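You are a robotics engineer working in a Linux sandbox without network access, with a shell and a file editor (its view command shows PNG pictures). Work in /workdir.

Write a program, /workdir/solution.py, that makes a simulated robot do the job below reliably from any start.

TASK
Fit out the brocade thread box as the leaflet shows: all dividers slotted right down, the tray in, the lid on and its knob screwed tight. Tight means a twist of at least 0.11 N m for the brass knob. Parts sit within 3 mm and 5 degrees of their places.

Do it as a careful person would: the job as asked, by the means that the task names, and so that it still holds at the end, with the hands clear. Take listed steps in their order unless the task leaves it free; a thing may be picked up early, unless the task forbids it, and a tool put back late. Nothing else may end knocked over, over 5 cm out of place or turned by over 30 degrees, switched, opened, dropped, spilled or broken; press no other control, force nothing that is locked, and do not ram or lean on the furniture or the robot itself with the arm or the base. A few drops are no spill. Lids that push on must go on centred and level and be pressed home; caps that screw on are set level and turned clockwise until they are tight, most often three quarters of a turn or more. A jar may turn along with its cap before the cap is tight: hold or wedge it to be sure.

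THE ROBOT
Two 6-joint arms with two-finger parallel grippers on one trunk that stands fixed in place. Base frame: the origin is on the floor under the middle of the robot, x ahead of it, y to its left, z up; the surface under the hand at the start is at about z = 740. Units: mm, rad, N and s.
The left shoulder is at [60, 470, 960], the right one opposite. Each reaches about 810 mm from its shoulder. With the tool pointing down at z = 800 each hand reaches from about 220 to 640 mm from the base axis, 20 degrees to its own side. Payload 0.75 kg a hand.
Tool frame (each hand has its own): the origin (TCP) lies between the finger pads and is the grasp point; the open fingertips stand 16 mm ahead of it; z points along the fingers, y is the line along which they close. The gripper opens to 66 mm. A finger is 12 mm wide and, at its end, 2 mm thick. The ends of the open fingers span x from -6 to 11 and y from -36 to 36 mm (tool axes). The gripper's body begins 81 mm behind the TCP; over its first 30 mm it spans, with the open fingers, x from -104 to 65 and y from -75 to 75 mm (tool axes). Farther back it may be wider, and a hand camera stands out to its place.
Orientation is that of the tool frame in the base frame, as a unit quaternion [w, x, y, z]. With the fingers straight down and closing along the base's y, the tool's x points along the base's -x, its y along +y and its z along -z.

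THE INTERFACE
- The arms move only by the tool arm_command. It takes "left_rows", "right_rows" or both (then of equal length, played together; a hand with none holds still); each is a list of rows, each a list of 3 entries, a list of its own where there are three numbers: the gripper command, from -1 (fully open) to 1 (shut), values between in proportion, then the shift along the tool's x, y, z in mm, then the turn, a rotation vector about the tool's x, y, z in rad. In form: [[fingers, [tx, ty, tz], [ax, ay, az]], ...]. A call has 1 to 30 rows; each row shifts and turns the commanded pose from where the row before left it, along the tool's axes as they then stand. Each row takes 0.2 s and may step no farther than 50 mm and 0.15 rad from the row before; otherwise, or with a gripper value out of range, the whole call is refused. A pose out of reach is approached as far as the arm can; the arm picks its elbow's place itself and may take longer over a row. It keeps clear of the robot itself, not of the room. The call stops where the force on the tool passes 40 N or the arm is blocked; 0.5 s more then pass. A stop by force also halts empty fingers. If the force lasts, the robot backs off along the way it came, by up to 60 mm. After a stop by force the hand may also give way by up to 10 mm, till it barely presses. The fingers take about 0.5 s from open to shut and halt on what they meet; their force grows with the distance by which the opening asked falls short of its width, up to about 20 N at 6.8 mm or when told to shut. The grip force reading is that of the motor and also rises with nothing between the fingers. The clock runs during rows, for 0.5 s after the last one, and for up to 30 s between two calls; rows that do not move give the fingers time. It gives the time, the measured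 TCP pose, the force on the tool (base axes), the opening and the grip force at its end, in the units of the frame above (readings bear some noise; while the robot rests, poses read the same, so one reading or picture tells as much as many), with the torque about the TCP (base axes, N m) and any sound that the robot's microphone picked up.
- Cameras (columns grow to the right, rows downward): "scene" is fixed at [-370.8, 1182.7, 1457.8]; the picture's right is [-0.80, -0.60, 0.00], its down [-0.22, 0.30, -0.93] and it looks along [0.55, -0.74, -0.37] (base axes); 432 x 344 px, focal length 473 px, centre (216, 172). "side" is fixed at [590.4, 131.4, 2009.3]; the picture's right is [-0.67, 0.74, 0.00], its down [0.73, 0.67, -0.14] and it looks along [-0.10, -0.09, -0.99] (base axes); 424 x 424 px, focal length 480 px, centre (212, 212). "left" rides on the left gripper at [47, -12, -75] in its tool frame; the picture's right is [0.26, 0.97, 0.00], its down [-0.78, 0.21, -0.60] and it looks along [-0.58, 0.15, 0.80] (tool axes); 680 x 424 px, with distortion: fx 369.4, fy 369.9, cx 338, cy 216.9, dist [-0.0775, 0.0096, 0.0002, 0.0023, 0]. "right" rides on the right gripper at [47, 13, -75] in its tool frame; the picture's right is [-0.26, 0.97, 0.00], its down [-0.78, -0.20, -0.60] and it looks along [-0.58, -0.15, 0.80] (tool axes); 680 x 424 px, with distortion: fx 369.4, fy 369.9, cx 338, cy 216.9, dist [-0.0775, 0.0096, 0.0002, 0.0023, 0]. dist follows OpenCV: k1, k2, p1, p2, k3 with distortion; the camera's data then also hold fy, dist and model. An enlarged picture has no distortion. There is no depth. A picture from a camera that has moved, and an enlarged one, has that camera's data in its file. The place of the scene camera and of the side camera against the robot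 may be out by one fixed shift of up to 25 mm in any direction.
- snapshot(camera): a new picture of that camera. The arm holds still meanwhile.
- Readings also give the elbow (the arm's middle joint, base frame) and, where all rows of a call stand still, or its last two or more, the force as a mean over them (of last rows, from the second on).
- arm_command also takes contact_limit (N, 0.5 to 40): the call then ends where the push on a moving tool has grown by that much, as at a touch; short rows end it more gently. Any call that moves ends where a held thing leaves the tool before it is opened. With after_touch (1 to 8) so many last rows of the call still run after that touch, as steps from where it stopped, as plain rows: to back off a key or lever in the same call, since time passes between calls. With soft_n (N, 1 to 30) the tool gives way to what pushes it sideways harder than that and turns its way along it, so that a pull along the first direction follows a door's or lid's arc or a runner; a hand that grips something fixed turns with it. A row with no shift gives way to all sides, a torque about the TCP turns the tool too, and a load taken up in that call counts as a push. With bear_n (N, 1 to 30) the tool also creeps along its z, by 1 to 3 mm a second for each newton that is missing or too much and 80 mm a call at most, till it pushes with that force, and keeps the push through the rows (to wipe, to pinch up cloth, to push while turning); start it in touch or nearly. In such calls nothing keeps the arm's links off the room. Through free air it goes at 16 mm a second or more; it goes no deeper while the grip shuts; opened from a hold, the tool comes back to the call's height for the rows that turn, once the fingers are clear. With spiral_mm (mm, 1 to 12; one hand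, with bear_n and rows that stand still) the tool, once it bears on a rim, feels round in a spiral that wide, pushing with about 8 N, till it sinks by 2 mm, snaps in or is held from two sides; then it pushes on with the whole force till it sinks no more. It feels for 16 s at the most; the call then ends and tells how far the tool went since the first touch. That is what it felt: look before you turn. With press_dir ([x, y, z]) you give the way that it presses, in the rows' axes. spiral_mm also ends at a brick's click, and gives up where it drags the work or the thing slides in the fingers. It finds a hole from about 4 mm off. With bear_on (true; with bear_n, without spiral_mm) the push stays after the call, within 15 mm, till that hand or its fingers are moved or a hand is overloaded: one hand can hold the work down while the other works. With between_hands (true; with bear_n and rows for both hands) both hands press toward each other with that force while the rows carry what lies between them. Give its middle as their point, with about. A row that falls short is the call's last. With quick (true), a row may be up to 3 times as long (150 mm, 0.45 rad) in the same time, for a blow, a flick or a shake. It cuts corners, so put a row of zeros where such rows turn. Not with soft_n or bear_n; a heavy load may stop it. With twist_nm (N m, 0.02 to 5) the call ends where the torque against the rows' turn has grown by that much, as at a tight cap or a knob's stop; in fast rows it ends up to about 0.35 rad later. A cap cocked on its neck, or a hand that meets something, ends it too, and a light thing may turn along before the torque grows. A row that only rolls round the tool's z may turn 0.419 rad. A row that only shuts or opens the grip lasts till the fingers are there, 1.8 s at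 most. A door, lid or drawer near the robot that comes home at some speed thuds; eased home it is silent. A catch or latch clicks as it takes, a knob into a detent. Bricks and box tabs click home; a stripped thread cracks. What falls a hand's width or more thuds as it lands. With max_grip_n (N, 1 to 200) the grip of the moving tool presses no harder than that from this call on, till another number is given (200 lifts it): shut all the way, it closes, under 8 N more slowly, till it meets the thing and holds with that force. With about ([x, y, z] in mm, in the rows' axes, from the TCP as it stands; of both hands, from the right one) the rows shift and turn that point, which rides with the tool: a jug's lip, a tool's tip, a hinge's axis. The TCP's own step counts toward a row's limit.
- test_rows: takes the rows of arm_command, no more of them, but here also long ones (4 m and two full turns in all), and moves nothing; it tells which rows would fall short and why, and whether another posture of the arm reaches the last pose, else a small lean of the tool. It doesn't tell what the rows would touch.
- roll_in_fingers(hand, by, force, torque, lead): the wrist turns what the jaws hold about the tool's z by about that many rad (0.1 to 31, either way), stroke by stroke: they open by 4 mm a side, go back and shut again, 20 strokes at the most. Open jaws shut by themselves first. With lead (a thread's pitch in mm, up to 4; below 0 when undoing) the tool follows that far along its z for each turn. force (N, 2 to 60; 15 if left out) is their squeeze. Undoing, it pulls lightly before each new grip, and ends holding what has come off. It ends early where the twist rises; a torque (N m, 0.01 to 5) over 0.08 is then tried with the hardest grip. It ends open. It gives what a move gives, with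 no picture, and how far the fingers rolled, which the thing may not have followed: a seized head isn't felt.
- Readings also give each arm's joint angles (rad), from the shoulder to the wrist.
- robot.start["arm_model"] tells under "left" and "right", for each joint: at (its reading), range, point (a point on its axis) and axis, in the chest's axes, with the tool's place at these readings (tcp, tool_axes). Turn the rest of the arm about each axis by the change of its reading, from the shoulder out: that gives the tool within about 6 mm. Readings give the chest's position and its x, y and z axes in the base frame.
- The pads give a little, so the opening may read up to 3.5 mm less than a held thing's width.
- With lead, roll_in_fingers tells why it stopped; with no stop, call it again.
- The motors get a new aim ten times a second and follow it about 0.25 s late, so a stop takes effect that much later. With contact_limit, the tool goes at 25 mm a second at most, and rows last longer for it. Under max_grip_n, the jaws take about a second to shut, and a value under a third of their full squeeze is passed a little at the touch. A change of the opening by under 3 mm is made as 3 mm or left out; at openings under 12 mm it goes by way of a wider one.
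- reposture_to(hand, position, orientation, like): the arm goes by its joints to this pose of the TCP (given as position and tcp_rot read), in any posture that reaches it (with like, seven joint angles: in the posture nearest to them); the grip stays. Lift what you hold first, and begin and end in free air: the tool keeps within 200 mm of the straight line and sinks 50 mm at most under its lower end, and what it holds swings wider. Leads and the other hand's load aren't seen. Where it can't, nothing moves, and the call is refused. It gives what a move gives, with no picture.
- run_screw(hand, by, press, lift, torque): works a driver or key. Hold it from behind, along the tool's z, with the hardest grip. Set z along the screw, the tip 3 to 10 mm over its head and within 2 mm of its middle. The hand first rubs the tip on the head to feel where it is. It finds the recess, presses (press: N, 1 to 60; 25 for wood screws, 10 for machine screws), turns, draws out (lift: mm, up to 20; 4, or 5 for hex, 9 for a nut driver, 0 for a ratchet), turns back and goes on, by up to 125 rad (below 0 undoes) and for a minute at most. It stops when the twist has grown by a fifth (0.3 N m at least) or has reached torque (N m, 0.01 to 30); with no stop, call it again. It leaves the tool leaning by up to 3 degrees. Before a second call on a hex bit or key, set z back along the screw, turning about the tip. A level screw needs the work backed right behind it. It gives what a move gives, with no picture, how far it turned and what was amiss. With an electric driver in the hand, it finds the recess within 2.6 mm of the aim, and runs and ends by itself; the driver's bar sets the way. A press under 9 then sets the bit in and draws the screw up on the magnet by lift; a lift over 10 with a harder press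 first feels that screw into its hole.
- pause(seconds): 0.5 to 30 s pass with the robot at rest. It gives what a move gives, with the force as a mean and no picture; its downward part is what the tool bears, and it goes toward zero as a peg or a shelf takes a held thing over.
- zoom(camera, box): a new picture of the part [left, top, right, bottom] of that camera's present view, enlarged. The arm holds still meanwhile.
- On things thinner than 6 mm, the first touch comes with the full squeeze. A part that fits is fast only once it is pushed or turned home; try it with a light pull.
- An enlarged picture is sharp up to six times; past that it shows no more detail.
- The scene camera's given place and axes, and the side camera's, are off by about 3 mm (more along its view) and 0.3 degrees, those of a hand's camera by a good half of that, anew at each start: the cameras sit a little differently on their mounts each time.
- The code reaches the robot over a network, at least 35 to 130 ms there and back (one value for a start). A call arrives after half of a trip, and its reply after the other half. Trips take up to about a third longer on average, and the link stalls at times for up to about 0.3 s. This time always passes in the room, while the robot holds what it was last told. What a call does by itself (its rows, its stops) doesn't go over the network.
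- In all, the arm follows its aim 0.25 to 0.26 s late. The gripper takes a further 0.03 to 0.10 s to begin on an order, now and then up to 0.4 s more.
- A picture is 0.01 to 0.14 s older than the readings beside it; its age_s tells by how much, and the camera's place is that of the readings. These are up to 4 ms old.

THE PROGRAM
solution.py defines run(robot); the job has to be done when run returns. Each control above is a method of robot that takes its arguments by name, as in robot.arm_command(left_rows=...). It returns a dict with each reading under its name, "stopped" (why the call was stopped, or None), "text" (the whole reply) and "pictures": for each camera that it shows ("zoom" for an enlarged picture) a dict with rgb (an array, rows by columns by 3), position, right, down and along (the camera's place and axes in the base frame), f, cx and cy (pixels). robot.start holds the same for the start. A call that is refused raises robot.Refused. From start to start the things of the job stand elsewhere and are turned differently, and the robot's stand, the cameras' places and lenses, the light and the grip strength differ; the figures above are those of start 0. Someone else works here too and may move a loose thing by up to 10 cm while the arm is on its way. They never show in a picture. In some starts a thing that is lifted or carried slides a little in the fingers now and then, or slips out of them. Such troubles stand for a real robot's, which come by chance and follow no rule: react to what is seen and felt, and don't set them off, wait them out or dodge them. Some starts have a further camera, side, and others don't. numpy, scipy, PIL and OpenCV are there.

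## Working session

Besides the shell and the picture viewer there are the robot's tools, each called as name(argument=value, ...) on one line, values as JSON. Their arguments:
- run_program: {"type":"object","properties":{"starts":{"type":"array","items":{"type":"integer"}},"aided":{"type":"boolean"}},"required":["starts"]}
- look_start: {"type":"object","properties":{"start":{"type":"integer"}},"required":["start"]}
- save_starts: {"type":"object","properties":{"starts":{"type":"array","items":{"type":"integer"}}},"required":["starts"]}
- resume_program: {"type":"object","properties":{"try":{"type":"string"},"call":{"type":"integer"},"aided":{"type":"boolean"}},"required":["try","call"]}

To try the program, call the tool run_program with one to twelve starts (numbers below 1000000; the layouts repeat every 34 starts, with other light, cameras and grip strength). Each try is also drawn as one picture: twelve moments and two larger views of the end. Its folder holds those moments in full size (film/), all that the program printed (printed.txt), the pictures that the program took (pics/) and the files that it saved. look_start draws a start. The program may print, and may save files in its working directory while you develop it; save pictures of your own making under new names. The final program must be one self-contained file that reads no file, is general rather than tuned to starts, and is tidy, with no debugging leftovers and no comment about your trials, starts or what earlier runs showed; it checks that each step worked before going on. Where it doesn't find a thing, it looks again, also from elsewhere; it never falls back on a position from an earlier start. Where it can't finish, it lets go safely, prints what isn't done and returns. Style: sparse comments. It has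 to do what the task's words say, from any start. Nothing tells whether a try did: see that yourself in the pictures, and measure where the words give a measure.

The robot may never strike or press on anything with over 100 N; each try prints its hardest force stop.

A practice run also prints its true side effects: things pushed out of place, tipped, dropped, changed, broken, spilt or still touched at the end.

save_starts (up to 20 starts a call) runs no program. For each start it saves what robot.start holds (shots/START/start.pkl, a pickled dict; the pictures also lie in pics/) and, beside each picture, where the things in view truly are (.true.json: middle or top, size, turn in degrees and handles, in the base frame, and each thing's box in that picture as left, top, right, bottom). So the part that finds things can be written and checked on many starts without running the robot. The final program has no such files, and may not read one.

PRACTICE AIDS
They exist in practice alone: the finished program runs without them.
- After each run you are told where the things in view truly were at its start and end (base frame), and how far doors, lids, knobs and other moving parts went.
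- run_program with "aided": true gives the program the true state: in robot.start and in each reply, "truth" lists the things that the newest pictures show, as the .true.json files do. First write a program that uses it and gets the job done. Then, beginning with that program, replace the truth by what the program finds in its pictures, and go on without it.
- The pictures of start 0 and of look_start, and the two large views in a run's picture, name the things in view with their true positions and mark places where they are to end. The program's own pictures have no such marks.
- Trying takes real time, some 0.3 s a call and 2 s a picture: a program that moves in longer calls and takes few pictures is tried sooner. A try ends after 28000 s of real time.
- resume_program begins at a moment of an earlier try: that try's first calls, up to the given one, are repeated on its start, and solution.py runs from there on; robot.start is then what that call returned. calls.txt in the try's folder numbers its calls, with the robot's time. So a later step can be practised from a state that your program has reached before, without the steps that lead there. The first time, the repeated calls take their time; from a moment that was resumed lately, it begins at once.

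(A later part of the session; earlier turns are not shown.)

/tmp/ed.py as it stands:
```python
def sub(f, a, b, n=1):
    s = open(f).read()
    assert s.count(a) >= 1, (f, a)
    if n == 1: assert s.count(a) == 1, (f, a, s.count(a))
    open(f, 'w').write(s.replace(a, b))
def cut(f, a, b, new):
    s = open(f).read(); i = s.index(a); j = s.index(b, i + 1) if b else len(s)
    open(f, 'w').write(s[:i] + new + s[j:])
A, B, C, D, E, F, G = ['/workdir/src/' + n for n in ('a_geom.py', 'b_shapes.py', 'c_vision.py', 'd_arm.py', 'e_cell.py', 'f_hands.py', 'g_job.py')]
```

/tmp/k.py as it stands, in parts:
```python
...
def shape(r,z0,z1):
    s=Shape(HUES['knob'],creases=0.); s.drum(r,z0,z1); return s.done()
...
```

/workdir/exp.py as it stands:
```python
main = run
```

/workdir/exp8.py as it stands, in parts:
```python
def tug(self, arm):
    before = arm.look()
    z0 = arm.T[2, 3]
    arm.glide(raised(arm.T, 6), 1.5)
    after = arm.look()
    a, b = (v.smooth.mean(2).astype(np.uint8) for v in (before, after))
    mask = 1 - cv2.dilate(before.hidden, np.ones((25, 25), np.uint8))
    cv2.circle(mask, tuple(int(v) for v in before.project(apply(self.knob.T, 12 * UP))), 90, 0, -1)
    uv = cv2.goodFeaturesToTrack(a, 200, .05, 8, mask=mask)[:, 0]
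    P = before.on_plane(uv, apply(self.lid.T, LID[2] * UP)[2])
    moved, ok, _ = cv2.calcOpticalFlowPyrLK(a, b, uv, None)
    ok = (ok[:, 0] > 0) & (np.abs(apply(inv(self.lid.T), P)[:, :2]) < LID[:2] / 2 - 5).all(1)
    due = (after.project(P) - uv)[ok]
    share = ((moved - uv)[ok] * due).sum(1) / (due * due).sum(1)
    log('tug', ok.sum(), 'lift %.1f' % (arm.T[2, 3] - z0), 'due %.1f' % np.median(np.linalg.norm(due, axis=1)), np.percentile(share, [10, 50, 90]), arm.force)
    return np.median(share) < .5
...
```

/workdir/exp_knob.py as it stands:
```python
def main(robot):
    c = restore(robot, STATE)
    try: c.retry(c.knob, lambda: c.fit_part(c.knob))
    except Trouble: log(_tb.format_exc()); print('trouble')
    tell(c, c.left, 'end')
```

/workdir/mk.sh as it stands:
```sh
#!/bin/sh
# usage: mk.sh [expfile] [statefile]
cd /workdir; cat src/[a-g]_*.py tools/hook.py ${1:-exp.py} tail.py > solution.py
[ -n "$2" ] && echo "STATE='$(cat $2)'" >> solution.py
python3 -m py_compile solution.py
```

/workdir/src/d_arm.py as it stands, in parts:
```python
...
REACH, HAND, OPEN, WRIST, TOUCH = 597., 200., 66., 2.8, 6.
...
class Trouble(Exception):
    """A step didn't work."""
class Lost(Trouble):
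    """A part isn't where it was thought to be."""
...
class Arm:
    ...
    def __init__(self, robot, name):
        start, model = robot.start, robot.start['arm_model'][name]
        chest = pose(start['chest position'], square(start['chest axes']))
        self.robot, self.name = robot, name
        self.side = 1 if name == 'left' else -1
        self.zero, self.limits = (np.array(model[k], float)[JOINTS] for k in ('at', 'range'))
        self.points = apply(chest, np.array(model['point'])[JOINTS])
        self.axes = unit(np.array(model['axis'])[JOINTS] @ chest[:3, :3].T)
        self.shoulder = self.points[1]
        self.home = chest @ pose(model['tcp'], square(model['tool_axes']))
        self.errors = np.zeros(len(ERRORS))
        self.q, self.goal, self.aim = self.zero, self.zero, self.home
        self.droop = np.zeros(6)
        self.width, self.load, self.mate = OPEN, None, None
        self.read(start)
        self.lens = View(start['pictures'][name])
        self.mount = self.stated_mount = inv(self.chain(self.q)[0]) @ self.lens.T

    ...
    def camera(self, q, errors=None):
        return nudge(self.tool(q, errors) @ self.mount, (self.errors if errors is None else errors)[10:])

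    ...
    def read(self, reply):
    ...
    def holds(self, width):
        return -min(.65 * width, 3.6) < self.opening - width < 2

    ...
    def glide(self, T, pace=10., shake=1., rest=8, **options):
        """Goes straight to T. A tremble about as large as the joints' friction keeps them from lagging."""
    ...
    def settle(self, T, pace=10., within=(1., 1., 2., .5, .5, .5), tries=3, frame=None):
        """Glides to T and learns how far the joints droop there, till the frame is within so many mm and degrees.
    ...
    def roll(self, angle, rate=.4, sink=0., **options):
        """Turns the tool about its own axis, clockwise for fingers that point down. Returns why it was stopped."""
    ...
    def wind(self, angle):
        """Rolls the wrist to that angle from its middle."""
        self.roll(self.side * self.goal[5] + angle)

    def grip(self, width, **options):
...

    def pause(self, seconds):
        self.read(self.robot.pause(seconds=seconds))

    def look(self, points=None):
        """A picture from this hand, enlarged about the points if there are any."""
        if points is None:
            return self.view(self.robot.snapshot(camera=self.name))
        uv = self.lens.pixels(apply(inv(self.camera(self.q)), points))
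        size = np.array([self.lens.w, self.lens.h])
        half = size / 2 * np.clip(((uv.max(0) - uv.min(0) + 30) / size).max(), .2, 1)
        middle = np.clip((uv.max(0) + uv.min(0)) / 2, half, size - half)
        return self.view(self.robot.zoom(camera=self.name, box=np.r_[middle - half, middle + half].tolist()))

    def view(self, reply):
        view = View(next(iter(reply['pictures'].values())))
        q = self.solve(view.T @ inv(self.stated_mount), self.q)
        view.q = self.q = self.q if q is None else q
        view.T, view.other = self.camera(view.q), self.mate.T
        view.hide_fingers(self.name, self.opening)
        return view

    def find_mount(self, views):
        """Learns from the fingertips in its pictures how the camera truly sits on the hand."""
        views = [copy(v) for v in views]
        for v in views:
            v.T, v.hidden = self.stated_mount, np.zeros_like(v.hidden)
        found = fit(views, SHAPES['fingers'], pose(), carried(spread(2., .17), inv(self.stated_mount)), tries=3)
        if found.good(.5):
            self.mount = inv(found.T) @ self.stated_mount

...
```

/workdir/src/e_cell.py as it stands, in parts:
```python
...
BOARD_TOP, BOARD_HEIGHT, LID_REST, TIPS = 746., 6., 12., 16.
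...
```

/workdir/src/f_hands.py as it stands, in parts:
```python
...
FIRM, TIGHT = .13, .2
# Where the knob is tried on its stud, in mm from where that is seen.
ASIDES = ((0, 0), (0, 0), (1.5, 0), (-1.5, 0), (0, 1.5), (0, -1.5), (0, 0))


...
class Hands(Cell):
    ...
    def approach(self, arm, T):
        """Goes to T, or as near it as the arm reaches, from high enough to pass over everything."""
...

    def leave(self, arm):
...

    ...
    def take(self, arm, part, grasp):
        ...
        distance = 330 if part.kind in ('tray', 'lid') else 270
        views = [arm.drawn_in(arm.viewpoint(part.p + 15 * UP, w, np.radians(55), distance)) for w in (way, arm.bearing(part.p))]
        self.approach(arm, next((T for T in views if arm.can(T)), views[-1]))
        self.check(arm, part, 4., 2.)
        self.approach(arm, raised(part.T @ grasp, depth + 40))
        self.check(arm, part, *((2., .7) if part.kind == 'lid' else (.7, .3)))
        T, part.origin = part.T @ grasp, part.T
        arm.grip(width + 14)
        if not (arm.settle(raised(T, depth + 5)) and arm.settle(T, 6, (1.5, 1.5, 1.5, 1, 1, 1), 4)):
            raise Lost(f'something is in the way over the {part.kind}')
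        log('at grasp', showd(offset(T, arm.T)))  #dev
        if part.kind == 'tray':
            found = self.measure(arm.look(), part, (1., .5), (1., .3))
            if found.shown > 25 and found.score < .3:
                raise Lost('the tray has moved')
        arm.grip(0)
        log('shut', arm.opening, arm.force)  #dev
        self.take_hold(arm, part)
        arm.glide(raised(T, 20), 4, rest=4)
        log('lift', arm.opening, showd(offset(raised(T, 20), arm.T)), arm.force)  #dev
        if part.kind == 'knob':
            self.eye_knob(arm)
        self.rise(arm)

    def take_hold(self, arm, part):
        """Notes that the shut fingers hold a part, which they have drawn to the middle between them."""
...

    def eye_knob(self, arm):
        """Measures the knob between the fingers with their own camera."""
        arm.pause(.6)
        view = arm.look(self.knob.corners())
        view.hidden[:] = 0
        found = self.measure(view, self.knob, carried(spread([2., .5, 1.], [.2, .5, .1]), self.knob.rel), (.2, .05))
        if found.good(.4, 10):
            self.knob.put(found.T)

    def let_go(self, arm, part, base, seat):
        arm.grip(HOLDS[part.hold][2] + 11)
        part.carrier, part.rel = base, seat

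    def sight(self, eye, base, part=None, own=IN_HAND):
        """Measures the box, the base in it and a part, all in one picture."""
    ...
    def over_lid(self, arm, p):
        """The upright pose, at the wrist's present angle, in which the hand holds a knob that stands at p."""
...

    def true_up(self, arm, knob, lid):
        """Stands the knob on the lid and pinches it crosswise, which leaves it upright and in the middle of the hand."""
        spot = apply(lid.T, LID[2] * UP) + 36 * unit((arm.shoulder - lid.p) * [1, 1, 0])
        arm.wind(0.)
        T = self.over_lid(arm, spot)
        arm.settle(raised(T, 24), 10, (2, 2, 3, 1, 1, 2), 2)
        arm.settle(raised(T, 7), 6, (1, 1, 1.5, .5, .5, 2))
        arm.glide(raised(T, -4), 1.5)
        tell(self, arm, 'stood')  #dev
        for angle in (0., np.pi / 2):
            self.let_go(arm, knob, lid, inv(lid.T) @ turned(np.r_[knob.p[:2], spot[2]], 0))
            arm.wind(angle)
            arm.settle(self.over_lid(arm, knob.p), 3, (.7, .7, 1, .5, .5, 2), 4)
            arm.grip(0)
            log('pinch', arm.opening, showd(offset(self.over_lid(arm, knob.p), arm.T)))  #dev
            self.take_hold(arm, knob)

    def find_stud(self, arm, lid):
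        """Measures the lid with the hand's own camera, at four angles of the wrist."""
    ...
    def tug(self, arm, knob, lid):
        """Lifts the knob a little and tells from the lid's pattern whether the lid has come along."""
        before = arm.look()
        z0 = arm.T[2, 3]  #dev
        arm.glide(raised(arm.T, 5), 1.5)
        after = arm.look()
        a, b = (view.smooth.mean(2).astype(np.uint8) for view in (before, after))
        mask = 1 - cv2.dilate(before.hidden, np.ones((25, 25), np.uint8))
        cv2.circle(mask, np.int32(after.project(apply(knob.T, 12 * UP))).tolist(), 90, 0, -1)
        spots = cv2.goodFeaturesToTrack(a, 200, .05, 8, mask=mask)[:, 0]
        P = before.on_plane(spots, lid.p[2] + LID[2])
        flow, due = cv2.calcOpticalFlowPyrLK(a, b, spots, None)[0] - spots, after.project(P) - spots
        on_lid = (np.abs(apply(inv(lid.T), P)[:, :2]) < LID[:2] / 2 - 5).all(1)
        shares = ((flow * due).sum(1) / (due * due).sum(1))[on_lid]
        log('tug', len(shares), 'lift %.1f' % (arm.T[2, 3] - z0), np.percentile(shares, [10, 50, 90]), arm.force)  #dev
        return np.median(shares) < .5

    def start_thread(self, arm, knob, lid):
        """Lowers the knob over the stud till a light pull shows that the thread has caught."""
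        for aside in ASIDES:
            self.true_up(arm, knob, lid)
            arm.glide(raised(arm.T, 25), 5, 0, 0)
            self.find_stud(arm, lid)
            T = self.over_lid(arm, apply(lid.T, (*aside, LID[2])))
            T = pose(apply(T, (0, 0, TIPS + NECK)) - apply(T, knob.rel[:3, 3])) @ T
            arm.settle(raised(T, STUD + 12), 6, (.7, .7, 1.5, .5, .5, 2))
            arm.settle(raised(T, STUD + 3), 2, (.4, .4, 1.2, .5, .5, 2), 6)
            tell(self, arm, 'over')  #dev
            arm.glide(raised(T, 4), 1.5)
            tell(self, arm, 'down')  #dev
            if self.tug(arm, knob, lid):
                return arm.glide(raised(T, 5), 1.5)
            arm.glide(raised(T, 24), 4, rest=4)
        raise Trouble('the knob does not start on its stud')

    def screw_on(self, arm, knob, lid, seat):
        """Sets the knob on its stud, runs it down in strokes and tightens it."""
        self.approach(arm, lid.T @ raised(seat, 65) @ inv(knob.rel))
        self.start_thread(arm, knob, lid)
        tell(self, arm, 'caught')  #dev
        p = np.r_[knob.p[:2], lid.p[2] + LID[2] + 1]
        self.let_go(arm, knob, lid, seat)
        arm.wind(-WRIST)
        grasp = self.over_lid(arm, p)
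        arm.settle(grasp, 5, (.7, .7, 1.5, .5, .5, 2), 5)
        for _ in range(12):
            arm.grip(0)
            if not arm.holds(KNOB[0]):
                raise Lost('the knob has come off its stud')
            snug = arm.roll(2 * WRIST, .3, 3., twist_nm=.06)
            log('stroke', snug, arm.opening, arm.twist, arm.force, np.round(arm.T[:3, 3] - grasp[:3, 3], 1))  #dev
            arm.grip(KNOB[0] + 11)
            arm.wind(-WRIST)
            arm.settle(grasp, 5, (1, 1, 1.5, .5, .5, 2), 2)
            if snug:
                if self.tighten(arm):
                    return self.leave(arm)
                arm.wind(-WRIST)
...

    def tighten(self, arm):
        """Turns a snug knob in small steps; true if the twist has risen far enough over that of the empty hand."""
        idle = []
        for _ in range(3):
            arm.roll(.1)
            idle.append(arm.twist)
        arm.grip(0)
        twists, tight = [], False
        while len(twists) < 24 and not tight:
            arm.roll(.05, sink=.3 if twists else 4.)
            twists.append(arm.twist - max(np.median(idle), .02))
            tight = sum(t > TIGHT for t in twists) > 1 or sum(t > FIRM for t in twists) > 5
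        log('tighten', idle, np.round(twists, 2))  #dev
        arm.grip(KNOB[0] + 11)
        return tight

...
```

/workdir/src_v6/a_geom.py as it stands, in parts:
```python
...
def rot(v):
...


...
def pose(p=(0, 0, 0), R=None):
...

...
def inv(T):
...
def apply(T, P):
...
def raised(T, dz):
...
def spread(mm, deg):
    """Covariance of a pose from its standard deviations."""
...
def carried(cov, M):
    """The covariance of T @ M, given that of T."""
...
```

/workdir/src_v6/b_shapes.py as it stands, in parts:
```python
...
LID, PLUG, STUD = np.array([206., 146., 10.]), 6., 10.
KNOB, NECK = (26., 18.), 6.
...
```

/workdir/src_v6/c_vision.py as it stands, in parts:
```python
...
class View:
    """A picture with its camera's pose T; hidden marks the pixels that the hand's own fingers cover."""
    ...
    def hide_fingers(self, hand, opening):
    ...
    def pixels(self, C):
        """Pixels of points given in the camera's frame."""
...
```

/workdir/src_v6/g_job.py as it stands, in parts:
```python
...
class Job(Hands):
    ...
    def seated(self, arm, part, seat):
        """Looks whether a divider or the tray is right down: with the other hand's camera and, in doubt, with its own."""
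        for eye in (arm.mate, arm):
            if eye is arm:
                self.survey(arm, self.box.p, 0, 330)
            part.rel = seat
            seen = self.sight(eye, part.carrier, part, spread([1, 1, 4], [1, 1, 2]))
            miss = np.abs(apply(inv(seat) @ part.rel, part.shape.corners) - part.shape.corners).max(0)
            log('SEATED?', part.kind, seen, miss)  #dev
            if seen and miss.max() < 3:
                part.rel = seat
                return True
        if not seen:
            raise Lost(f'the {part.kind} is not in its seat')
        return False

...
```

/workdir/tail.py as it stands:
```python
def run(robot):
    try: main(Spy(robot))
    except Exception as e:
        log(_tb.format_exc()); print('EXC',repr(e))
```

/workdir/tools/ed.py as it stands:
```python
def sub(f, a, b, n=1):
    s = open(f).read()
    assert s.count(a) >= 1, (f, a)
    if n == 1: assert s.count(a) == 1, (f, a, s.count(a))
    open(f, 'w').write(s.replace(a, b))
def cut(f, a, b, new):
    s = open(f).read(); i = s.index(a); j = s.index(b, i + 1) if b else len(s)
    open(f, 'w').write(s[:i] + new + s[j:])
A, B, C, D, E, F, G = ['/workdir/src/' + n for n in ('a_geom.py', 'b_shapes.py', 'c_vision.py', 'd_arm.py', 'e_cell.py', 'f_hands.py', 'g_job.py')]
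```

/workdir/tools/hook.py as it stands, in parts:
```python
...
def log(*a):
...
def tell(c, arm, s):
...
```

```bash
cd /workdir && cat > /tmp/e.py <<'EOF'
exec(open('/workdir/tools/ed.py').read())
cut(D, '    def pause(self, seconds):', '    def find_mount(self, views):', '''    def look(self, points=None):
        """A picture from this hand once it has come to rest, enlarged about the points if there are any."""
        reply = self.robot.pause(seconds=.6)
        for arm in (self, self.mate):
            arm.read(reply)
        if points is None:
            return self.view(self.robot.snapshot(camera=self.name))
        uv = self.lens.pixels(apply(inv(self.camera(self.q)), points))
        size = np.array([self.lens.w, self.lens.h])
        half = size / 2 * np.clip(((uv.max(0) - uv.min(0) + 30) / size).max(), .2, 1)
        middle = np.clip((uv.max(0) + uv.min(0)) / 2, half, size - half)
        return self.view(self.robot.zoom(camera=self.name, box=np.r_[middle - half, middle + half].tolist()))

    def view(self, reply):
        view = View(next(iter(reply['pictures'].values())))
        view.q, view.T, view.other = self.q, self.camera(self.q), self.mate.T
        view.hide_fingers(self.name, self.opening)
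        return view

''')
sub(D, "self.mount = self.stated_mount = inv(", "self.mount = inv(")
sub(D, "v.T, v.hidden = self.stated_mount, np", "v.T, v.hidden = self.mount, np")
sub(D, "carried(spread(2., .17), inv(self.stated_mount))", "carried(spread(2., .17), inv(self.mount))")
sub(D, "self.mount = inv(found.T) @ self.stated_mount", "self.mount = inv(found.T) @ self.mount")
import re
for f in (E, F):
    s = open(f).read(); s = re.sub(r' *arm\.pause\(\.6\)\n', '', s); open(f, 'w').write(s)
sub(F, '''        if part.kind == 'knob':
            self.eye_knob(arm)
''', '')
cut(F, '    def eye_knob(self, arm):', '    def let_go(', '')
cut(F, '    def start_thread(self', '    def tighten(self, arm):', '''    def start_thread(self, arm, knob, lid):
        """Lowers the knob over the stud till a light pull shows that the thread has caught."""
        for attempt in range(12):
            if attempt % 2 == 0:
                self.true_up(arm, knob, lid)
                self.find_stud(arm, lid)
            aside = rot([0, 0, 2.4 * attempt]) @ [1.2 * (attempt > 2), 0, LID[2]]
            T = self.over_lid(arm, apply(lid.T, aside))
            T = pose(apply(T, (0, 0, TIPS + NECK)) - apply(T, knob.rel[:3, 3])) @ T
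            arm.settle(raised(T, STUD + 12), 6, (.7, .7, 1.5, .5, .5, 2))
            arm.settle(raised(T, STUD + 4), 2, (.4, .4, 1.5, .5, .5, 2), 6)
            tell(self, arm, 'over')  #dev
            arm.glide(raised(T, 4), 1.5)
            tell(self, arm, 'down')  #dev
            if self.tug(arm, knob, lid):
                arm.glide(raised(T, 5), 1.5)
                return
            arm.glide(raised(T, STUD + 12), 4, rest=2)
        raise Trouble('the knob does not start on its stud')

    def screw_on(self, arm, knob, lid, seat):
        """Sets the knob on its stud, runs it down in strokes and tightens it."""
        self.approach(arm, lid.T @ raised(seat, 45) @ inv(knob.rel))
        self.start_thread(arm, knob, lid)
        tell(self, arm, 'caught')  #dev
        p = np.r_[knob.p[:2], lid.p[2] + LID[2] + 1]
        self.let_go(arm, knob, lid, seat)
        snug = False
        for _ in range(18):
            arm.wind(-WRIST)
            arm.settle(self.over_lid(arm, p), 5, (1, 1, 1.5, .5, .5, 2), 5)
            if snug and self.tighten(arm):
                return self.leave(arm)
            if snug:
                snug = False
                continue
            arm.grip(0)
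            if not arm.holds(KNOB[0]):
                raise Lost('the knob has come off its stud')
            snug = arm.roll(2 * WRIST, .3, 3., twist_nm=.06)
            log('stroke', bool(snug), arm.opening, arm.twist, arm.force, np.round(arm.T[:3, 3] - p, 1))  #dev
            arm.grip(KNOB[0] + 11)
        raise Lost('the knob does not get tight')

''')
sub(F, "# Where the knob is tried on its stud, in mm from where that is seen.\nASIDES = ((0, 0), (0, 0), (1.5, 0), (-1.5, 0), (0, 1.5), (0, -1.5), (0, 0))\n", "")
sub(F, "            self.take_hold(arm, knob)\n", "            self.take_hold(arm, knob)\n        arm.glide(raised(arm.T, 25), 5, 0, 0)\n")
sub(F, "arm.glide(raised(arm.T, 5), 1.5)", "arm.glide(raised(arm.T, 6), 1.5)")
EOF
python3 /tmp/e.py; grep -n "pause" src/*.py tools/mock*; python3 tools/lg.py 038:142 470 540 'TEXT' | cut -c1-170 | grep -v "fit v.* lid 0\.[0-4]" | head -50;  python3 tools/lg.py 038:144 528 560 'TEXT' | cut -c1-170 | head -30
```

```text
src/d_arm.py:251:        reply = self.robot.pause(seconds=.6)
tools/mock.py:29:    def pause(s,seconds): s.calls+=1; return s.reply()
470 settle 0 [-1 0 0.7] [0.2 0.2 0.1] [-1.5 2.4 -0.8]
471 settle 0 [-0.7 0.4 0.9] [0.2 0.1 -0.1] [1.6 -3.3 -0.3]
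471 in [-0.7 0.4 14.4] [0.2 0.1 -0.1] [1.6 -3.3 -0.3] 2.6
473 settle 0 [-0.2 1.3 0.4] [0.3 0.1 0.3] [-1.2 1.7 -0.3]
474 settle 1 [0 0.1 0.1] [0 0 0] [-1.5 2.1 -0.1]
475 feel 0 [0.1 -0.4 -0.6] [-0.1 -0.1 0]
478 fit v092 box 0.93/235/244 [387.4 26 744.4] 72.9 t0.2 step [0 -0.1 -0.1] [0 0 0] true [377, 25] 746 -107 0
478 fit v092 tray 0.55/153/249 [389.1 27 788.3] 72.8 t0.1 step [0.4 -0.3 0.2] [0 0 -0.1] true [378, 26] 790 72 0
478 fit v092 low 0.89/99/99 [374.9 -18.9 791.9] -17.2 t3.3 step [0 -1 0.6] [-3.2 0.1 -0.1] true [364, -20] 793 162 6
478 SEATED? low True [0.06 1.1 0.75]
478 CHECKPOINT 478 lid
478 ===== lid right cost 12.6 lean 18
483 fit v093 lid 0.76/83/123 [624.1 -174.2 758.4] 94.3 t0.1 step [-0.3 -0.2 1.5] [0 -0.1 1] true [614, -177] 758 -86 0
486 fit v094 lid 0.86/60/62 [625.2 -174.1 758.3] 94.3 t0 step [-0.4 -0.2 1.4] [0 0 0] true [614, -177] 758 -86 0
488 settle 0 [-1.4 2.7 -1] [0.3 0.5 -0.1] [-4.4 -2.1 -0.5]
489 settle 1 [-0.2 0.3 -3.1] [0.2 0.3 -0.1] [6 1.8 -0.6]
490 settle 2 [0.9 1.1 3.4] [0.2 -0.1 0.1] [-4.5 -1.5 0]
491 settle 0 [0.6 0.3 2.6] [0.2 -0.2 0.2] [-0.8 -1 0.5]
492 settle 1 [-0.7 0.9 1.3] [0.2 0 -0.1] [-1.6 -0.5 -0.6]
492 at grasp [-0.3 1.2 -1.2] [-0.1 -0.1 0.1]
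493 shut 5 [3.5 2.3 -0.4]
494 lift 5 [6.6 -1.4 8.1] [0.1 0.8 -0.3] [4.5 3 -3.6]
495 STOPPED arm_command stopped in row 5 (right hand): the held thing left the tool; the commanded pose is now the measured one
495 LOST a part slipped out of the right hand
500 fit v095 lid 0.88/138/140 [617.1 -178.2 760.1] 94.2 t1 step [2.1 2.7 3.3] [-1 0.3 -1.8] true [609, -182] 758 -86 0
500 fit v095 lid 0.64/67/140 [588.5 -149.2 756.6] 4.6 t0.1 step [-1.4 0.9 -0.3] [0.1 0.1 -1.4] true [609, -182] 758 -86 0
500 fit v095 lid 0.50/57/140 [710.7 -142.1 758.3] 2.6 t0.3 step [0.7 -2.1 1.4] [0.2 -0.3 2.6] true [609, -182] 758 -86 0
500 fit v095 lid 0.91/136/140 [616.2 -178.6 761.1] 94 t1.6 step [3.1 -16 4.3] [-1.6 0.4 10] true [609, -182] 758 -86 0
500 fit v095 lid 0.57/74/115 [612 -132.2 762.8] 94.3 t0.7 step [-2.2 8 6] [-0.7 0 4.3] true [609, -182] 758 -86 0
500 fit v095 lid 0.64/66/140 [586.6 -150.1 758.4] -175.8 t0.6 step [-6.6 -0.6 1.6] [0.1 0.6 10.2] true [609, -182] 758 -86 0
503 fit v096 lid 0.87/136/140 [617.1 -178.4 760.1] 94.2 t1.1 step [1.8 2.7 3.3] [-1.1 0.2 -1.8] true [609, -182] 758 -86 0
503 fit v096 lid 0.63/65/140 [588.6 -149.5 756.8] 4.5 t0.1 step [-1.3 0.7 0] [0.1 0.1 -1.5] true [609, -182] 758 -86 0
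503 fit v096 lid 0.88/138/140 [617 -178.4 760.3] 94.1 t1.2 step [1.2 3.1 3.4] [-1.1 0.3 10.1] true [609, -182] 758 -86 0
503 fit v096 lid 0.56/70/120 [612.1 -132.5 762.9] 94.2 t0.8 step [-2.5 7.9 6.1] [-0.8 -0.1 4.2] true [609, -182] 758 -86 0
503 fit v096 lid 0.63/66/140 [588.3 -149.4 757] -175.7 t0.1 step [1.8 -0.4 0.1] [0 0.1 10.3] true [609, -182] 758 -86 0
503 fit v096 lid 0.89/139/140 [616.8 -178.5 760.2] 94.1 t1.7 step [25.6 -9.4 3.3] [-1.7 -0.2 22.1] true [609, -182] 758 -86 0
503 fit v096 lid 0.52/54/112 [609.4 -102.4 763.8] 94.6 t0.9 step [8.7 9.8 7] [-0.6 -0.6 -1.4] true [609, -182] 758 -86 0
503 ===== lid right cost 9.6 lean 18
508 fit v097 lid 0.77/80/120 [619.4 -178.9 758.4] 94.3 t0.1 step [-1.4 -1.1 1.5] [0 -0.1 0.3] true [609, -182] 758 -86 0
511 fit v098 lid 0.89/58/59 [620.7 -178.6 758.1] 94.4 t0 step [-0.2 -0.4 1.2] [0 0 0] true [609, -182] 758 -86 0
513 settle 0 [1.4 -3.7 1.3] [-0.4 -0.7 -0.1] [4.9 2 -0.1]
514 settle 1 [1 -1.3 2.8] [0.1 -0.3 -0.2] [0.5 1.3 -0.3]
515 settle 2 [-1 0.6 -3.8] [-0.1 0.2 0.2] [5.6 2.5 -0.9]
516 settle 0 [0.9 0.3 3.8] [0 -0.1 -0.1] [-5.3 -2.6 0]
517 settle 1 [1.1 0.2 0.6] [0.1 -0.2 -0.1] [3 1.7 1.4]
517 at grasp [-1.1 -0.5 -0.3] [0.1 -0.2 0]
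518 shut 5 [3.2 1.2 1.2]
519 lift 5 [3.1 -0.2 5.2] [-0.1 0.6 0] [-2.1 -0.9 -2.1]
522 settle 0 [-0.3 -0.9 -11] [-1.2 0 -0.1] [2.3 3.7 -1.9]
523 fit v099 box 0.91/227/229 [387.7 26.6 744.4] 73.1 t0.2 step [0.7 -0.1 0] [0.1 -0.3 0.2] true [377, 25] 746 -107 0
531 fit v111 lid 0.77/82/123 [613.5 -288.5 760.5] 94.3 t0.2 step [-1.1 -3.8 3.1] [-0.2 -0.2 -0.1] true [619, -285] 758 -85 0
534 fit v112 lid 0.86/53/57 [613.2 -288.8 759.2] 94.1 t0 step [-0.7 2.5 1.9] [0 0 -0.2] true [619, -285] 758 -85 0
536 settle 0 [-0.9 2.7 -4.5] [0.5 0.5 0] [-0.2 -0.4 -0.3]
537 settle 1 [0.7 1.7 1.6] [0.1 -0.2 -0.1] [1.5 0.6 -0.7]
538 settle 2 [0 1 -2.4] [0.1 0.1 0.1] [3 0.5 -1.6]
539 settle 0 [1.2 1.5 3.9] [0.2 -0.3 0.2] [0.6 0.3 0]
540 settle 1 [0.1 0.1 2.1] [-0.1 -0.2 0] [0 1.2 1]
541 LOST something is in the way over the lid
548 fit v113 lid 0.87/137/140 [612.3 -287 761.9] 94.4 t0.9 step [3.8 7.4 4.5] [-0.9 -0.1 -1.6] true [619, -285] 758 -85 0
548 fit v113 lid 0.63/65/140 [585.1 -257.6 757] 4.7 t0.3 step [-4.6 2.9 -0.3] [0.3 0.2 -1.3] true [619, -285] 758 -85 0
548 fit v113 lid 0.53/56/140 [697.3 -248.6 756.9] 4.5 t0.4 step [-2.5 1.6 -0.4] [0.3 0.1 -1.5] true [619, -285] 758 -85 0
548 fit v113 lid 0.20/14/65 [480.8 62.8 759.4] 94.2 t0.4 step [2.8 -0.8 2.1] [-0.3 -0.2 4.2] true [619, -285] 758 -85 0
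548 fit v113 lid 0.87/137/140 [612.1 -287 762.1] 94.2 t1 step [2.1 8.2 4.7] [-1 0 10.2] true [619, -285] 758 -85 0
548 fit v113 lid 0.21/14/65 [450.8 91.6 758.5] 4.4 t0.3 step [0.8 1.6 1.1] [0.1 -0.3 4.4] true [619, -285] 758 -85 0
548 fit v113 lid 0.53/55/140 [695.7 -249.7 758.4] -175.9 t0.4 step [5.4 -9.7 1.1] [-0.4 0 10.1] true [619, -285] 758 -85 0
548 fit v113 lid 0.55/72/121 [606.4 -241.2 765.4] 94.5 t1.1 step [-0.8 3.7 8.1] [-1.1 -0.1 -1.5] true [619, -285] 758 -85 0
551 fit v114 lid 0.85/127/140 [612.1 -287.5 761.3] 94.3 t0.9 step [3.3 7.6 3.9] [-0.9 -0.1 -1.7] true [619, -285] 758 -85 0
551 fit v114 lid 0.62/64/140 [584.4 -258.3 757.3] 4.7 t0.4 step [-5.4 2.3 0] [0.3 0.2 -1.3] true [619, -285] 758 -85 0
551 fit v114 lid 0.85/129/140 [611.9 -287.5 761.4] 94.2 t1 step [1.7 8.3 4.1] [-1 0 10.2] true [619, -285] 758 -85 0
551 fit v114 lid 0.49/71/118 [606.2 -241.8 764.8] 94.4 t1 step [-1.4 4 7.5] [-1 -0.1 -1.6] true [619, -285] 758 -85 0
551 fit v114 lid 0.47/61/140 [590.1 -319.8 755.5] 4.2 t0.2 step [0.2 0.2 -1.9] [0.1 0.2 -1.8] true [619, -285] 758 -85 0
551 fit v114 lid 0.85/131/140 [611.6 -287.5 761.6] 94.3 t1.3 step [-7.7 0.8 4.2] [-1.2 0.2 -13.7] true [619, -285] 758 -85 0
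551 fit v114 lid 0.53/63/114 [604.6 -219.6 764.7] 94.4 t1 step [1 5.3 7.4] [-1 -0.2 -1.7] true [619, -285] 758 -85 0
551 fit v114 lid 0.62/64/140 [584 -258.3 757.6] -175.5 t0.2 step [6.2 -1 0.2] [-0.1 -0.1 10.5] true [619, -285] 758 -85 0
551 ===== lid right cost 3.8 lean 9
556 fit v115 lid 0.76/77/119 [613.8 -288.2 760.3] 94.3 t0.2 step [-1.5 0 2.9] [-0.1 -0.2 0] true [619, -285] 758 -85 0
559 fit v116 lid 0.88/46/49 [613.5 -288.5 759.2] 94.2 t0 step [-0.7 2.2 1.8] [0 0 -0.1] true [619, -285] 758 -85 0
```

```bash
cd /workdir && cat > /tmp/e.py <<'EOF'
exec(open('/workdir/tools/ed.py').read())
sub(F, '''        if not (arm.settle(raised(T, depth + 5)) and arm.settle(T, 6, (1.5, 1.5, 1.5, 1, 1, 1), 4)):
            raise Lost(f'something is in the way over the {part.kind}')
''', '''        free = arm.settle(raised(T, depth + 5)) and arm.settle(T, 6, (1.5, 1.5, 1.5, 1, 1, 1), 4)
        if not free and arm.T[2, 3] > T[2, 3] + 5:
            raise Lost(f'something is in the way over the {part.kind}')
''')
sub(G, '''            seen = self.sight(eye, part.carrier, part, spread([1, 1, 4], [1, 1, 2]))
            miss = np.abs(apply(inv(seat) @ part.rel, part.shape.corners) - part.shape.corners).max(0)
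            log('SEATED?', part.kind, seen, miss)  #dev
            if seen and miss.max() < 3:
''', '''            seen = self.sight(eye, part.carrier, part, spread([1, 1, 3], [1, 1, 2]))
            miss = apply(inv(seat) @ part.rel, part.shape.corners) - part.shape.corners
            log('SEATED?', part.kind, seen, miss.min(0), miss.max(0))  #dev
            if seen and (miss < 3.5).all() and (miss > [-3.5, -3.5, -6]).all():
''')
EOF
python3 /tmp/e.py; for d in runs/038_*; do grep -h "SEATED" $d/log.txt | sed -E 's/.*SEATED\? //' | tr '\n' ';' ; echo; done;  ./mk.sh exp_knob.py runs/038_start142/state0540.b64
```

```text
long True [0.35 1.11 1.57];long True [1.54 1.74 4.6 ];long True [0.39 1.09 2.91];cross True [0.22 2.09 0.75];cross True [0.28 1.62 0.87];cross True [0.14 0.57 0.22];tray True [0.87 0.98 1.13];low True [0.11 1.35 0.43];low True [0.28 0.37 0.37];low True [0.14 0.33 0.23];
long True [0.63 0.9  1.05];long True [1.8  1.93 4.18];long True [0.38 0.8  1.71];cross True [0.17 0.96 0.82];cross True [0.26 0.74 0.55];cross True [0.18 1.02 0.17];tray True [0.47 0.43 0.99];low True [0.28 0.56 0.12];low True [0.08 0.75 0.38];low True [0.71 0.83 0.65];
long True [1.18 0.86 2.98];long True [0.68 0.43 3.08];long True [0.35 0.55 0.79];cross True [0.25 0.81 0.39];cross True [0.66 0.61 0.45];cross True [0.35 0.26 0.48];tray True [0.16 0.16 0.65];low True [0.23 0.54 0.36];low True [0.2  0.81 0.54];low True [0.06 1.1  0.75];
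long True [0.68 1.14 2.59];long True [ 1.98  2.86 14.35];long True [0.62 2.03 3.08];
long True [1.11 1.14 2.96];long True [0.9  1.39 3.71];long True [0.46 0.61 1.29];cross True [0.72 0.91 0.26];cross True [0.08 1.21 0.46];cross True [0.28 0.97 0.56];tray True [0.96 0.48 0.51];low True [0.59 0.95 0.66];low True [0.7  0.74 0.6 ];low True [1.19 0.98 0.32];
long True [0.49 0.6  2.32];long True [1.21 1.12 8.34];long True [0.71 0.31 0.85];cross True [0.74 1.52 0.65];cross True [0.68 1.18 0.61];cross True [1.33 1.66 0.37];tray True [0.54 1.19 1.19];low True [0.09 1.17 0.25];low True [0.14 0.31 0.1 ];low True [0.17 0.75 0.46];
long True [0.83 1.16 2.75];long True [ 2.26  2.87 16.98];long True [0.31 0.26 0.29];cross True [1.29 0.37 0.46];cross True [0.64 1.28 0.47];cross True [1.04 0.62 0.67];tray True [1.29 0.33 0.39];low True [0.29 0.68 0.4 ];low True [0.2  0.25 0.27];low True [0.27 0.1  0.52];
long True [0.68 0.53 3.32];long True [0.52 0.81 0.64];long True [ 2.41  2.82 16.98];long True [0.06 0.5  0.63];cross True [0.2  0.45 0.25];cross True [0.27 0.62 0.35];cross True [0.14 0.34 0.4 ];tray True [0.32 0.27 0.51];low True [0.26 0.73 0.8 ];low True [0.87 0.54 0.62];low True [0.09 0.46 0.72];
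```

resume_program(try="038_start142", call=540, aided=true)

```text
start 142: the program ran to its end; ended at 1359 s after 132 calls; force stops 0; side effects: none; picture: runs/042_start142/film.png
truly, at the start (base frame, mm): low divider middle [415.0, 300.0, 757.0], turned -90.0 degrees; cross divider middle [455.0, 300.0, 766.0], turned -90.0 degrees; low divider middle [495.0, 300.0, 757.0], turned -90.0 degrees; cross divider middle [535.0, 300.0, 766.0], turned -90.0 degrees; long divider middle [575.0, 300.0, 766.0], turned -90.0 degrees; low divider middle [615.0, 300.0, 757.0], turned -90.0 degrees; cross divider middle [655.0, 300.0, 766.0], turned -90.0 degrees; long divider middle [695.0, 300.0, 766.0], turned -90.0 degrees; lift-out tray middle [457.0, -317.0, 759.0], turned 81.0 degrees; brocade lid middle [645.0, -220.0, 768.0], turned -92.0 degrees; brass knob middle [380.0, 1.0, 755.0], turned 113.0 degrees; brocade thread box middle [575.0, 40.0, 785.0], turned -90.0 degrees; cartonnage board middle [555.0, 40.0, 749.0], turned -90.0 degrees
truly, at the end (base frame, mm): low divider middle [365.0, -20.0, 805.0], turned 165.0 degrees; cross divider middle [364.0, -21.0, 770.0], turned -15.0 degrees; low divider middle [377.0, 26.0, 804.0], turned -15.0 degrees; cross divider middle [376.0, 25.0, 770.0], turned -15.0 degrees; long divider middle [355.0, 31.0, 770.0], turned -105.0 degrees; low divider middle [389.0, 71.0, 804.0], turned -13.0 degrees; cross divider middle [388.0, 70.0, 770.0], turned -15.0 degrees; long divider middle [397.0, 20.0, 770.0], turned -105.0 degrees; lift-out tray middle [377.0, 26.0, 803.0], turned 75.0 degrees; brocade lid middle [376.0, 26.0, 828.0], turned -106.0 degrees; brass knob middle [376.0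, 26.0, 838.0], turned -20.0 degrees; brocade thread box middle [376.0, 26.0, 785.0], turned -105.0 degrees; cartonnage board middle [499.0, 72.0, 749.0], turned -84.0 degrees
```

```bash
cd /workdir && python3 tools/lg.py 042:142 0 900 'TEXT|STOPPED|settle' | sed 's/array//g' | cut -c1-170
```

```text
540 ===== knob left cost 1.4 lean 0
544 fit v102 knob 0.75/33/34 [537.6 447.7 747.4] 44.1 t0.1 step [-7.5 6 2.5] [-0.1 -0.1 -0.8] true [531, 447] 746 157 0
547 fit v103 knob 0.64/23/34 [537.9 448.1 747.3] 44.2 t0 step [-0.6 1.2 2.5] [0 0 0] true [531, 447] 746 157 0
552 at grasp [0.5 -0.3 0.5] [0.2 0.1 0]
553 shut 24.8 [-1.2 -0.4 0.3]
554 lift 24.8 [0.3 0.3 0.2] [0 0 -0.2] [0.6 0.5 -0.7]
563 KNOB stood [-21.3 29.2 -1] t0.5 [0.2 0.4 -0.5] 24.6 true (([-22, 29, 10]), 0, [376, 26, 828], 0)
569 pinch 24.6 [0.7 0.2 -0.5] [0 0.1 -0.1]
575 pinch 24.5 [0.6 -0.2 0.3] [-0.1 0.1 0.1]
589 fit v105 lid 0.83/28/30 [388.5 26.4 817.2] 72.8 t0 step [0.8 -1.6 1] [0 0 0] true [376, 26] 818 -108 0
589 fit v106 lid 0.65/18/25 [388.2 25.7 815.5] 73.2 t0 step [0.1 -1.5 -0.7] [0 0 0.3] true [376, 26] 818 -108 0
589 fit v107 lid 0.93/33/34 [386.3 26.8 817.3] 72.8 t0 step [0.6 0.6 1.1] [0 0 -0.1] true [376, 26] 818 -108 0
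589 fit v108 lid 0.46/15/28 [386.8 26.1 817.2] 72.5 t0 step [0.1 -0.1 1] [0 0 -0.4] true [376, 26] 818 -108 0
589 fit v105 lid 0.70/90/114 [387.2 26.6 817.8] 73.3 t0.1 step [0.7 -0.4 1.6] [0.1 0 0.4] true [376, 26] 818 -108 0
598 KNOB over [-0.6 0.1 11] t0.4 [2.7 -3.9 0.1] 24.5 true (([0, 0, 21]), 0, [376, 26, 828], 0)
601 KNOB down [1 -1 5.7] t0.2 [0 -0.6 -2.6] 24.3 true (([0, 0, 16]), 0, [377, 25, 828], 0)
606 tug 179 lift 2.9 [-0.05 0.05 0.08] [-0.9 2.5 -4]
609 KNOB caught [0 -0.2 5.9] t0.2 [-0.9 3 -3.3] 24.3 true (([0, 0, 16]), 0, [376, 26, 828], 0)
614 stroke False 24.5 0.06 [-0.3 0.4 1.7] [0.4 -0.4 22.4]
621 stroke False 25 0.01 [-2.1 4.1 -0.4] [-0.4 -0.2 20.7]
627 stroke False 24.6 0.04 [1.5 -2.3 3.9] [-0.3 0.5 19.7]
633 stroke False 24.5 0.05 [1.8 -1.9 1.1] [-0.1 -0.4 21.6]
638 stroke False 25 0.03 [0.8 -1.2 0.9] [-0.5 0.3 20.3]
644 stroke False 25 0.06 [-0.6 1 -1.3] [-0.1 0 21.4]
651 stroke True 24.6 -0.2 [-0.1 0.6 0] [0 -0.6 22.9]
667 tighten [-0.01, 0.02, 0.02] [0.15 0.2 0.19 0.16 0.24 0.25]
672 KNOB end [0 0 0] t0 [0.5 -1.5 -1.1] 65.6 true (([0, 0, 10]), 0, [376, 26, 828], 0)
```

```bash
cd /workdir && sed -n '/def over_lid/,/def set_down/p' src/f_hands.py && ./mk.sh exp.py && echo built
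```

```text
    def over_lid(self, arm, p):
        """The upright pose, at the wrist's present angle, in which the hand holds a knob that stands at p."""
        return pinch(p + NECK * UP, yaw_of(arm.tool(arm.goal)) + np.pi, 0, 0.)

    def true_up(self, arm, knob, lid):
        """Stands the knob on the lid and pinches it crosswise, which leaves it upright and in the middle of the hand."""
        spot = apply(lid.T, LID[2] * UP) + 36 * unit((arm.shoulder - lid.p) * [1, 1, 0])
        arm.wind(0.)
        T = self.over_lid(arm, spot)
        arm.settle(raised(T, 24), 10, (2, 2, 3, 1, 1, 2), 2)
        arm.settle(raised(T, 7), 6, (1, 1, 1.5, .5, .5, 2))
        arm.glide(raised(T, -4), 1.5)
        tell(self, arm, 'stood')  #dev
        for angle in (0., np.pi / 2):
            self.let_go(arm, knob, lid, inv(lid.T) @ turned(np.r_[knob.p[:2], spot[2]], 0))
            arm.wind(angle)
            arm.settle(self.over_lid(arm, knob.p), 3, (.7, .7, 1, .5, .5, 2), 4)
            arm.grip(0)
            log('pinch', arm.opening, showd(offset(self.over_lid(arm, knob.p), arm.T)))  #dev
            self.take_hold(arm, knob)
        arm.glide(raised(arm.T, 25), 5, 0, 0)

    def find_stud(self, arm, lid):
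        """Measures the lid with the hand's own camera, at four angles of the wrist."""
        arm.settle(arm.drawn_in(self.over_lid(arm, lid.p + 90 * UP), 0), 10, (2, 2, 3, 1, 1, 2), 2)
        views = []
        for angle in (2.4, .8, -.8, -2.4):
            arm.wind(angle)
            views.append(arm.look())
        for v in views: self.measure(v, lid, (2.5, 1.), (1., .2), 4)  #dev
        found = self.measure(views[0], lid, (2.5, 1.), (1., .2), 4, more=views[1:])
        if found.good(.35, 40):
            self.box.put(turned(np.r_[found.T[:2, 3], lid.p[2]], yaw_of(found.T)) @ inv(lid.rel))

    def tug(self, arm, knob, lid):
        """Lifts the knob a little and tells from the lid's pattern whether the lid has come along."""
        before = arm.look()
        z0 = arm.T[2, 3]  #dev
        arm.glide(raised(arm.T, 6), 1.5)
        after = arm.look()
        a, b = (view.smooth.mean(2).astype(np.uint8) for view in (before, after))
        mask = 1 - cv2.dilate(before.hidden, np.ones((25, 25), np.uint8))
        cv2.circle(mask, np.int32(after.project(apply(knob.T, 12 * UP))).tolist(), 90, 0, -1)
        spots = cv2.goodFeaturesToTrack(a, 200, .05, 8, mask=mask)[:, 0]
        P = before.on_plane(spots, lid.p[2] + LID[2])
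        flow, due = cv2.calcOpticalFlowPyrLK(a, b, spots, None)[0] - spots, after.project(P) - spots
        on_lid = (np.abs(apply(inv(lid.T), P)[:, :2]) < LID[:2] / 2 - 5).all(1)
        shares = ((flow * due).sum(1) / (due * due).sum(1))[on_lid]
        log('tug', len(shares), 'lift %.1f' % (arm.T[2, 3] - z0), np.percentile(shares, [10, 50, 90]), arm.force)  #dev
        return np.median(shares) < .5

    def start_thread(self, arm, knob, lid):
        """Lowers the knob over the stud till a light pull shows that the thread has caught."""
        for attempt in range(12):
            if attempt % 2 == 0:
                self.true_up(arm, knob, lid)
                self.find_stud(arm, lid)
            aside = rot([0, 0, 2.4 * attempt]) @ [1.2 * (attempt > 2), 0, LID[2]]
            T = self.over_lid(arm, apply(lid.T, aside))
            T = pose(apply(T, (0, 0, TIPS + NECK)) - apply(T, knob.rel[:3, 3])) @ T
            arm.settle(raised(T, STUD + 12), 6, (.7, .7, 1.5, .5, .5, 2))
            arm.settle(raised(T, STUD + 4), 2, (.4, .4, 1.5, .5, .5, 2), 6)
            tell(self, arm, 'over')  #dev
            arm.glide(raised(T, 4), 1.5)
            tell(self, arm, 'down')  #dev
            if self.tug(arm, knob, lid):
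                arm.glide(raised(T, 5), 1.5)
                return
            arm.glide(raised(T, STUD + 12), 4, rest=2)
        raise Trouble('the knob does not start on its stud')

    def screw_on(self, arm, knob, lid, seat):
        """Sets the knob on its stud, runs it down in strokes and tightens it."""
        self.approach(arm, lid.T @ raised(seat, 45) @ inv(knob.rel))
        self.start_thread(arm, knob, lid)
        tell(self, arm, 'caught')  #dev
        p = np.r_[knob.p[:2], lid.p[2] + LID[2] + 1]
        self.let_go(arm, knob, lid, seat)
        snug = False
        for _ in range(18):
            arm.wind(-WRIST)
            arm.settle(self.over_lid(arm, p), 5, (1, 1, 1.5, .5, .5, 2), 5)
            if snug and self.tighten(arm):
                return self.leave(arm)
            if snug:
                snug = False
                continue
            arm.grip(0)
            if not arm.holds(KNOB[0]):
                raise Lost('the knob has come off its stud')
            snug = arm.roll(2 * WRIST, .3, 3., twist_nm=.06)
            log('stroke', bool(snug), arm.opening, arm.twist, arm.force, np.round(arm.T[:3, 3] - p, 1))  #dev
            arm.grip(KNOB[0] + 11)
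        raise Lost('the knob does not get tight')

    def tighten(self, arm):
        """Turns a snug knob in small steps; true if the twist has risen far enough over that of the empty hand."""
        idle = []
        for _ in range(3):
            arm.roll(.1)
            idle.append(arm.twist)
        arm.grip(0)
        twists, tight = [], False
        while len(twists) < 24 and not tight:
            arm.roll(.05, sink=.3 if twists else 4.)
            twists.append(arm.twist - max(np.median(idle), .02))
            tight = sum(t > TIGHT for t in twists) > 1 or sum(t > FIRM for t in twists) > 5
        log('tighten', idle, np.round(twists, 2))  #dev
        arm.grip(KNOB[0] + 11)
        return tight

    def set_down(self, arm, part, T):
built
```

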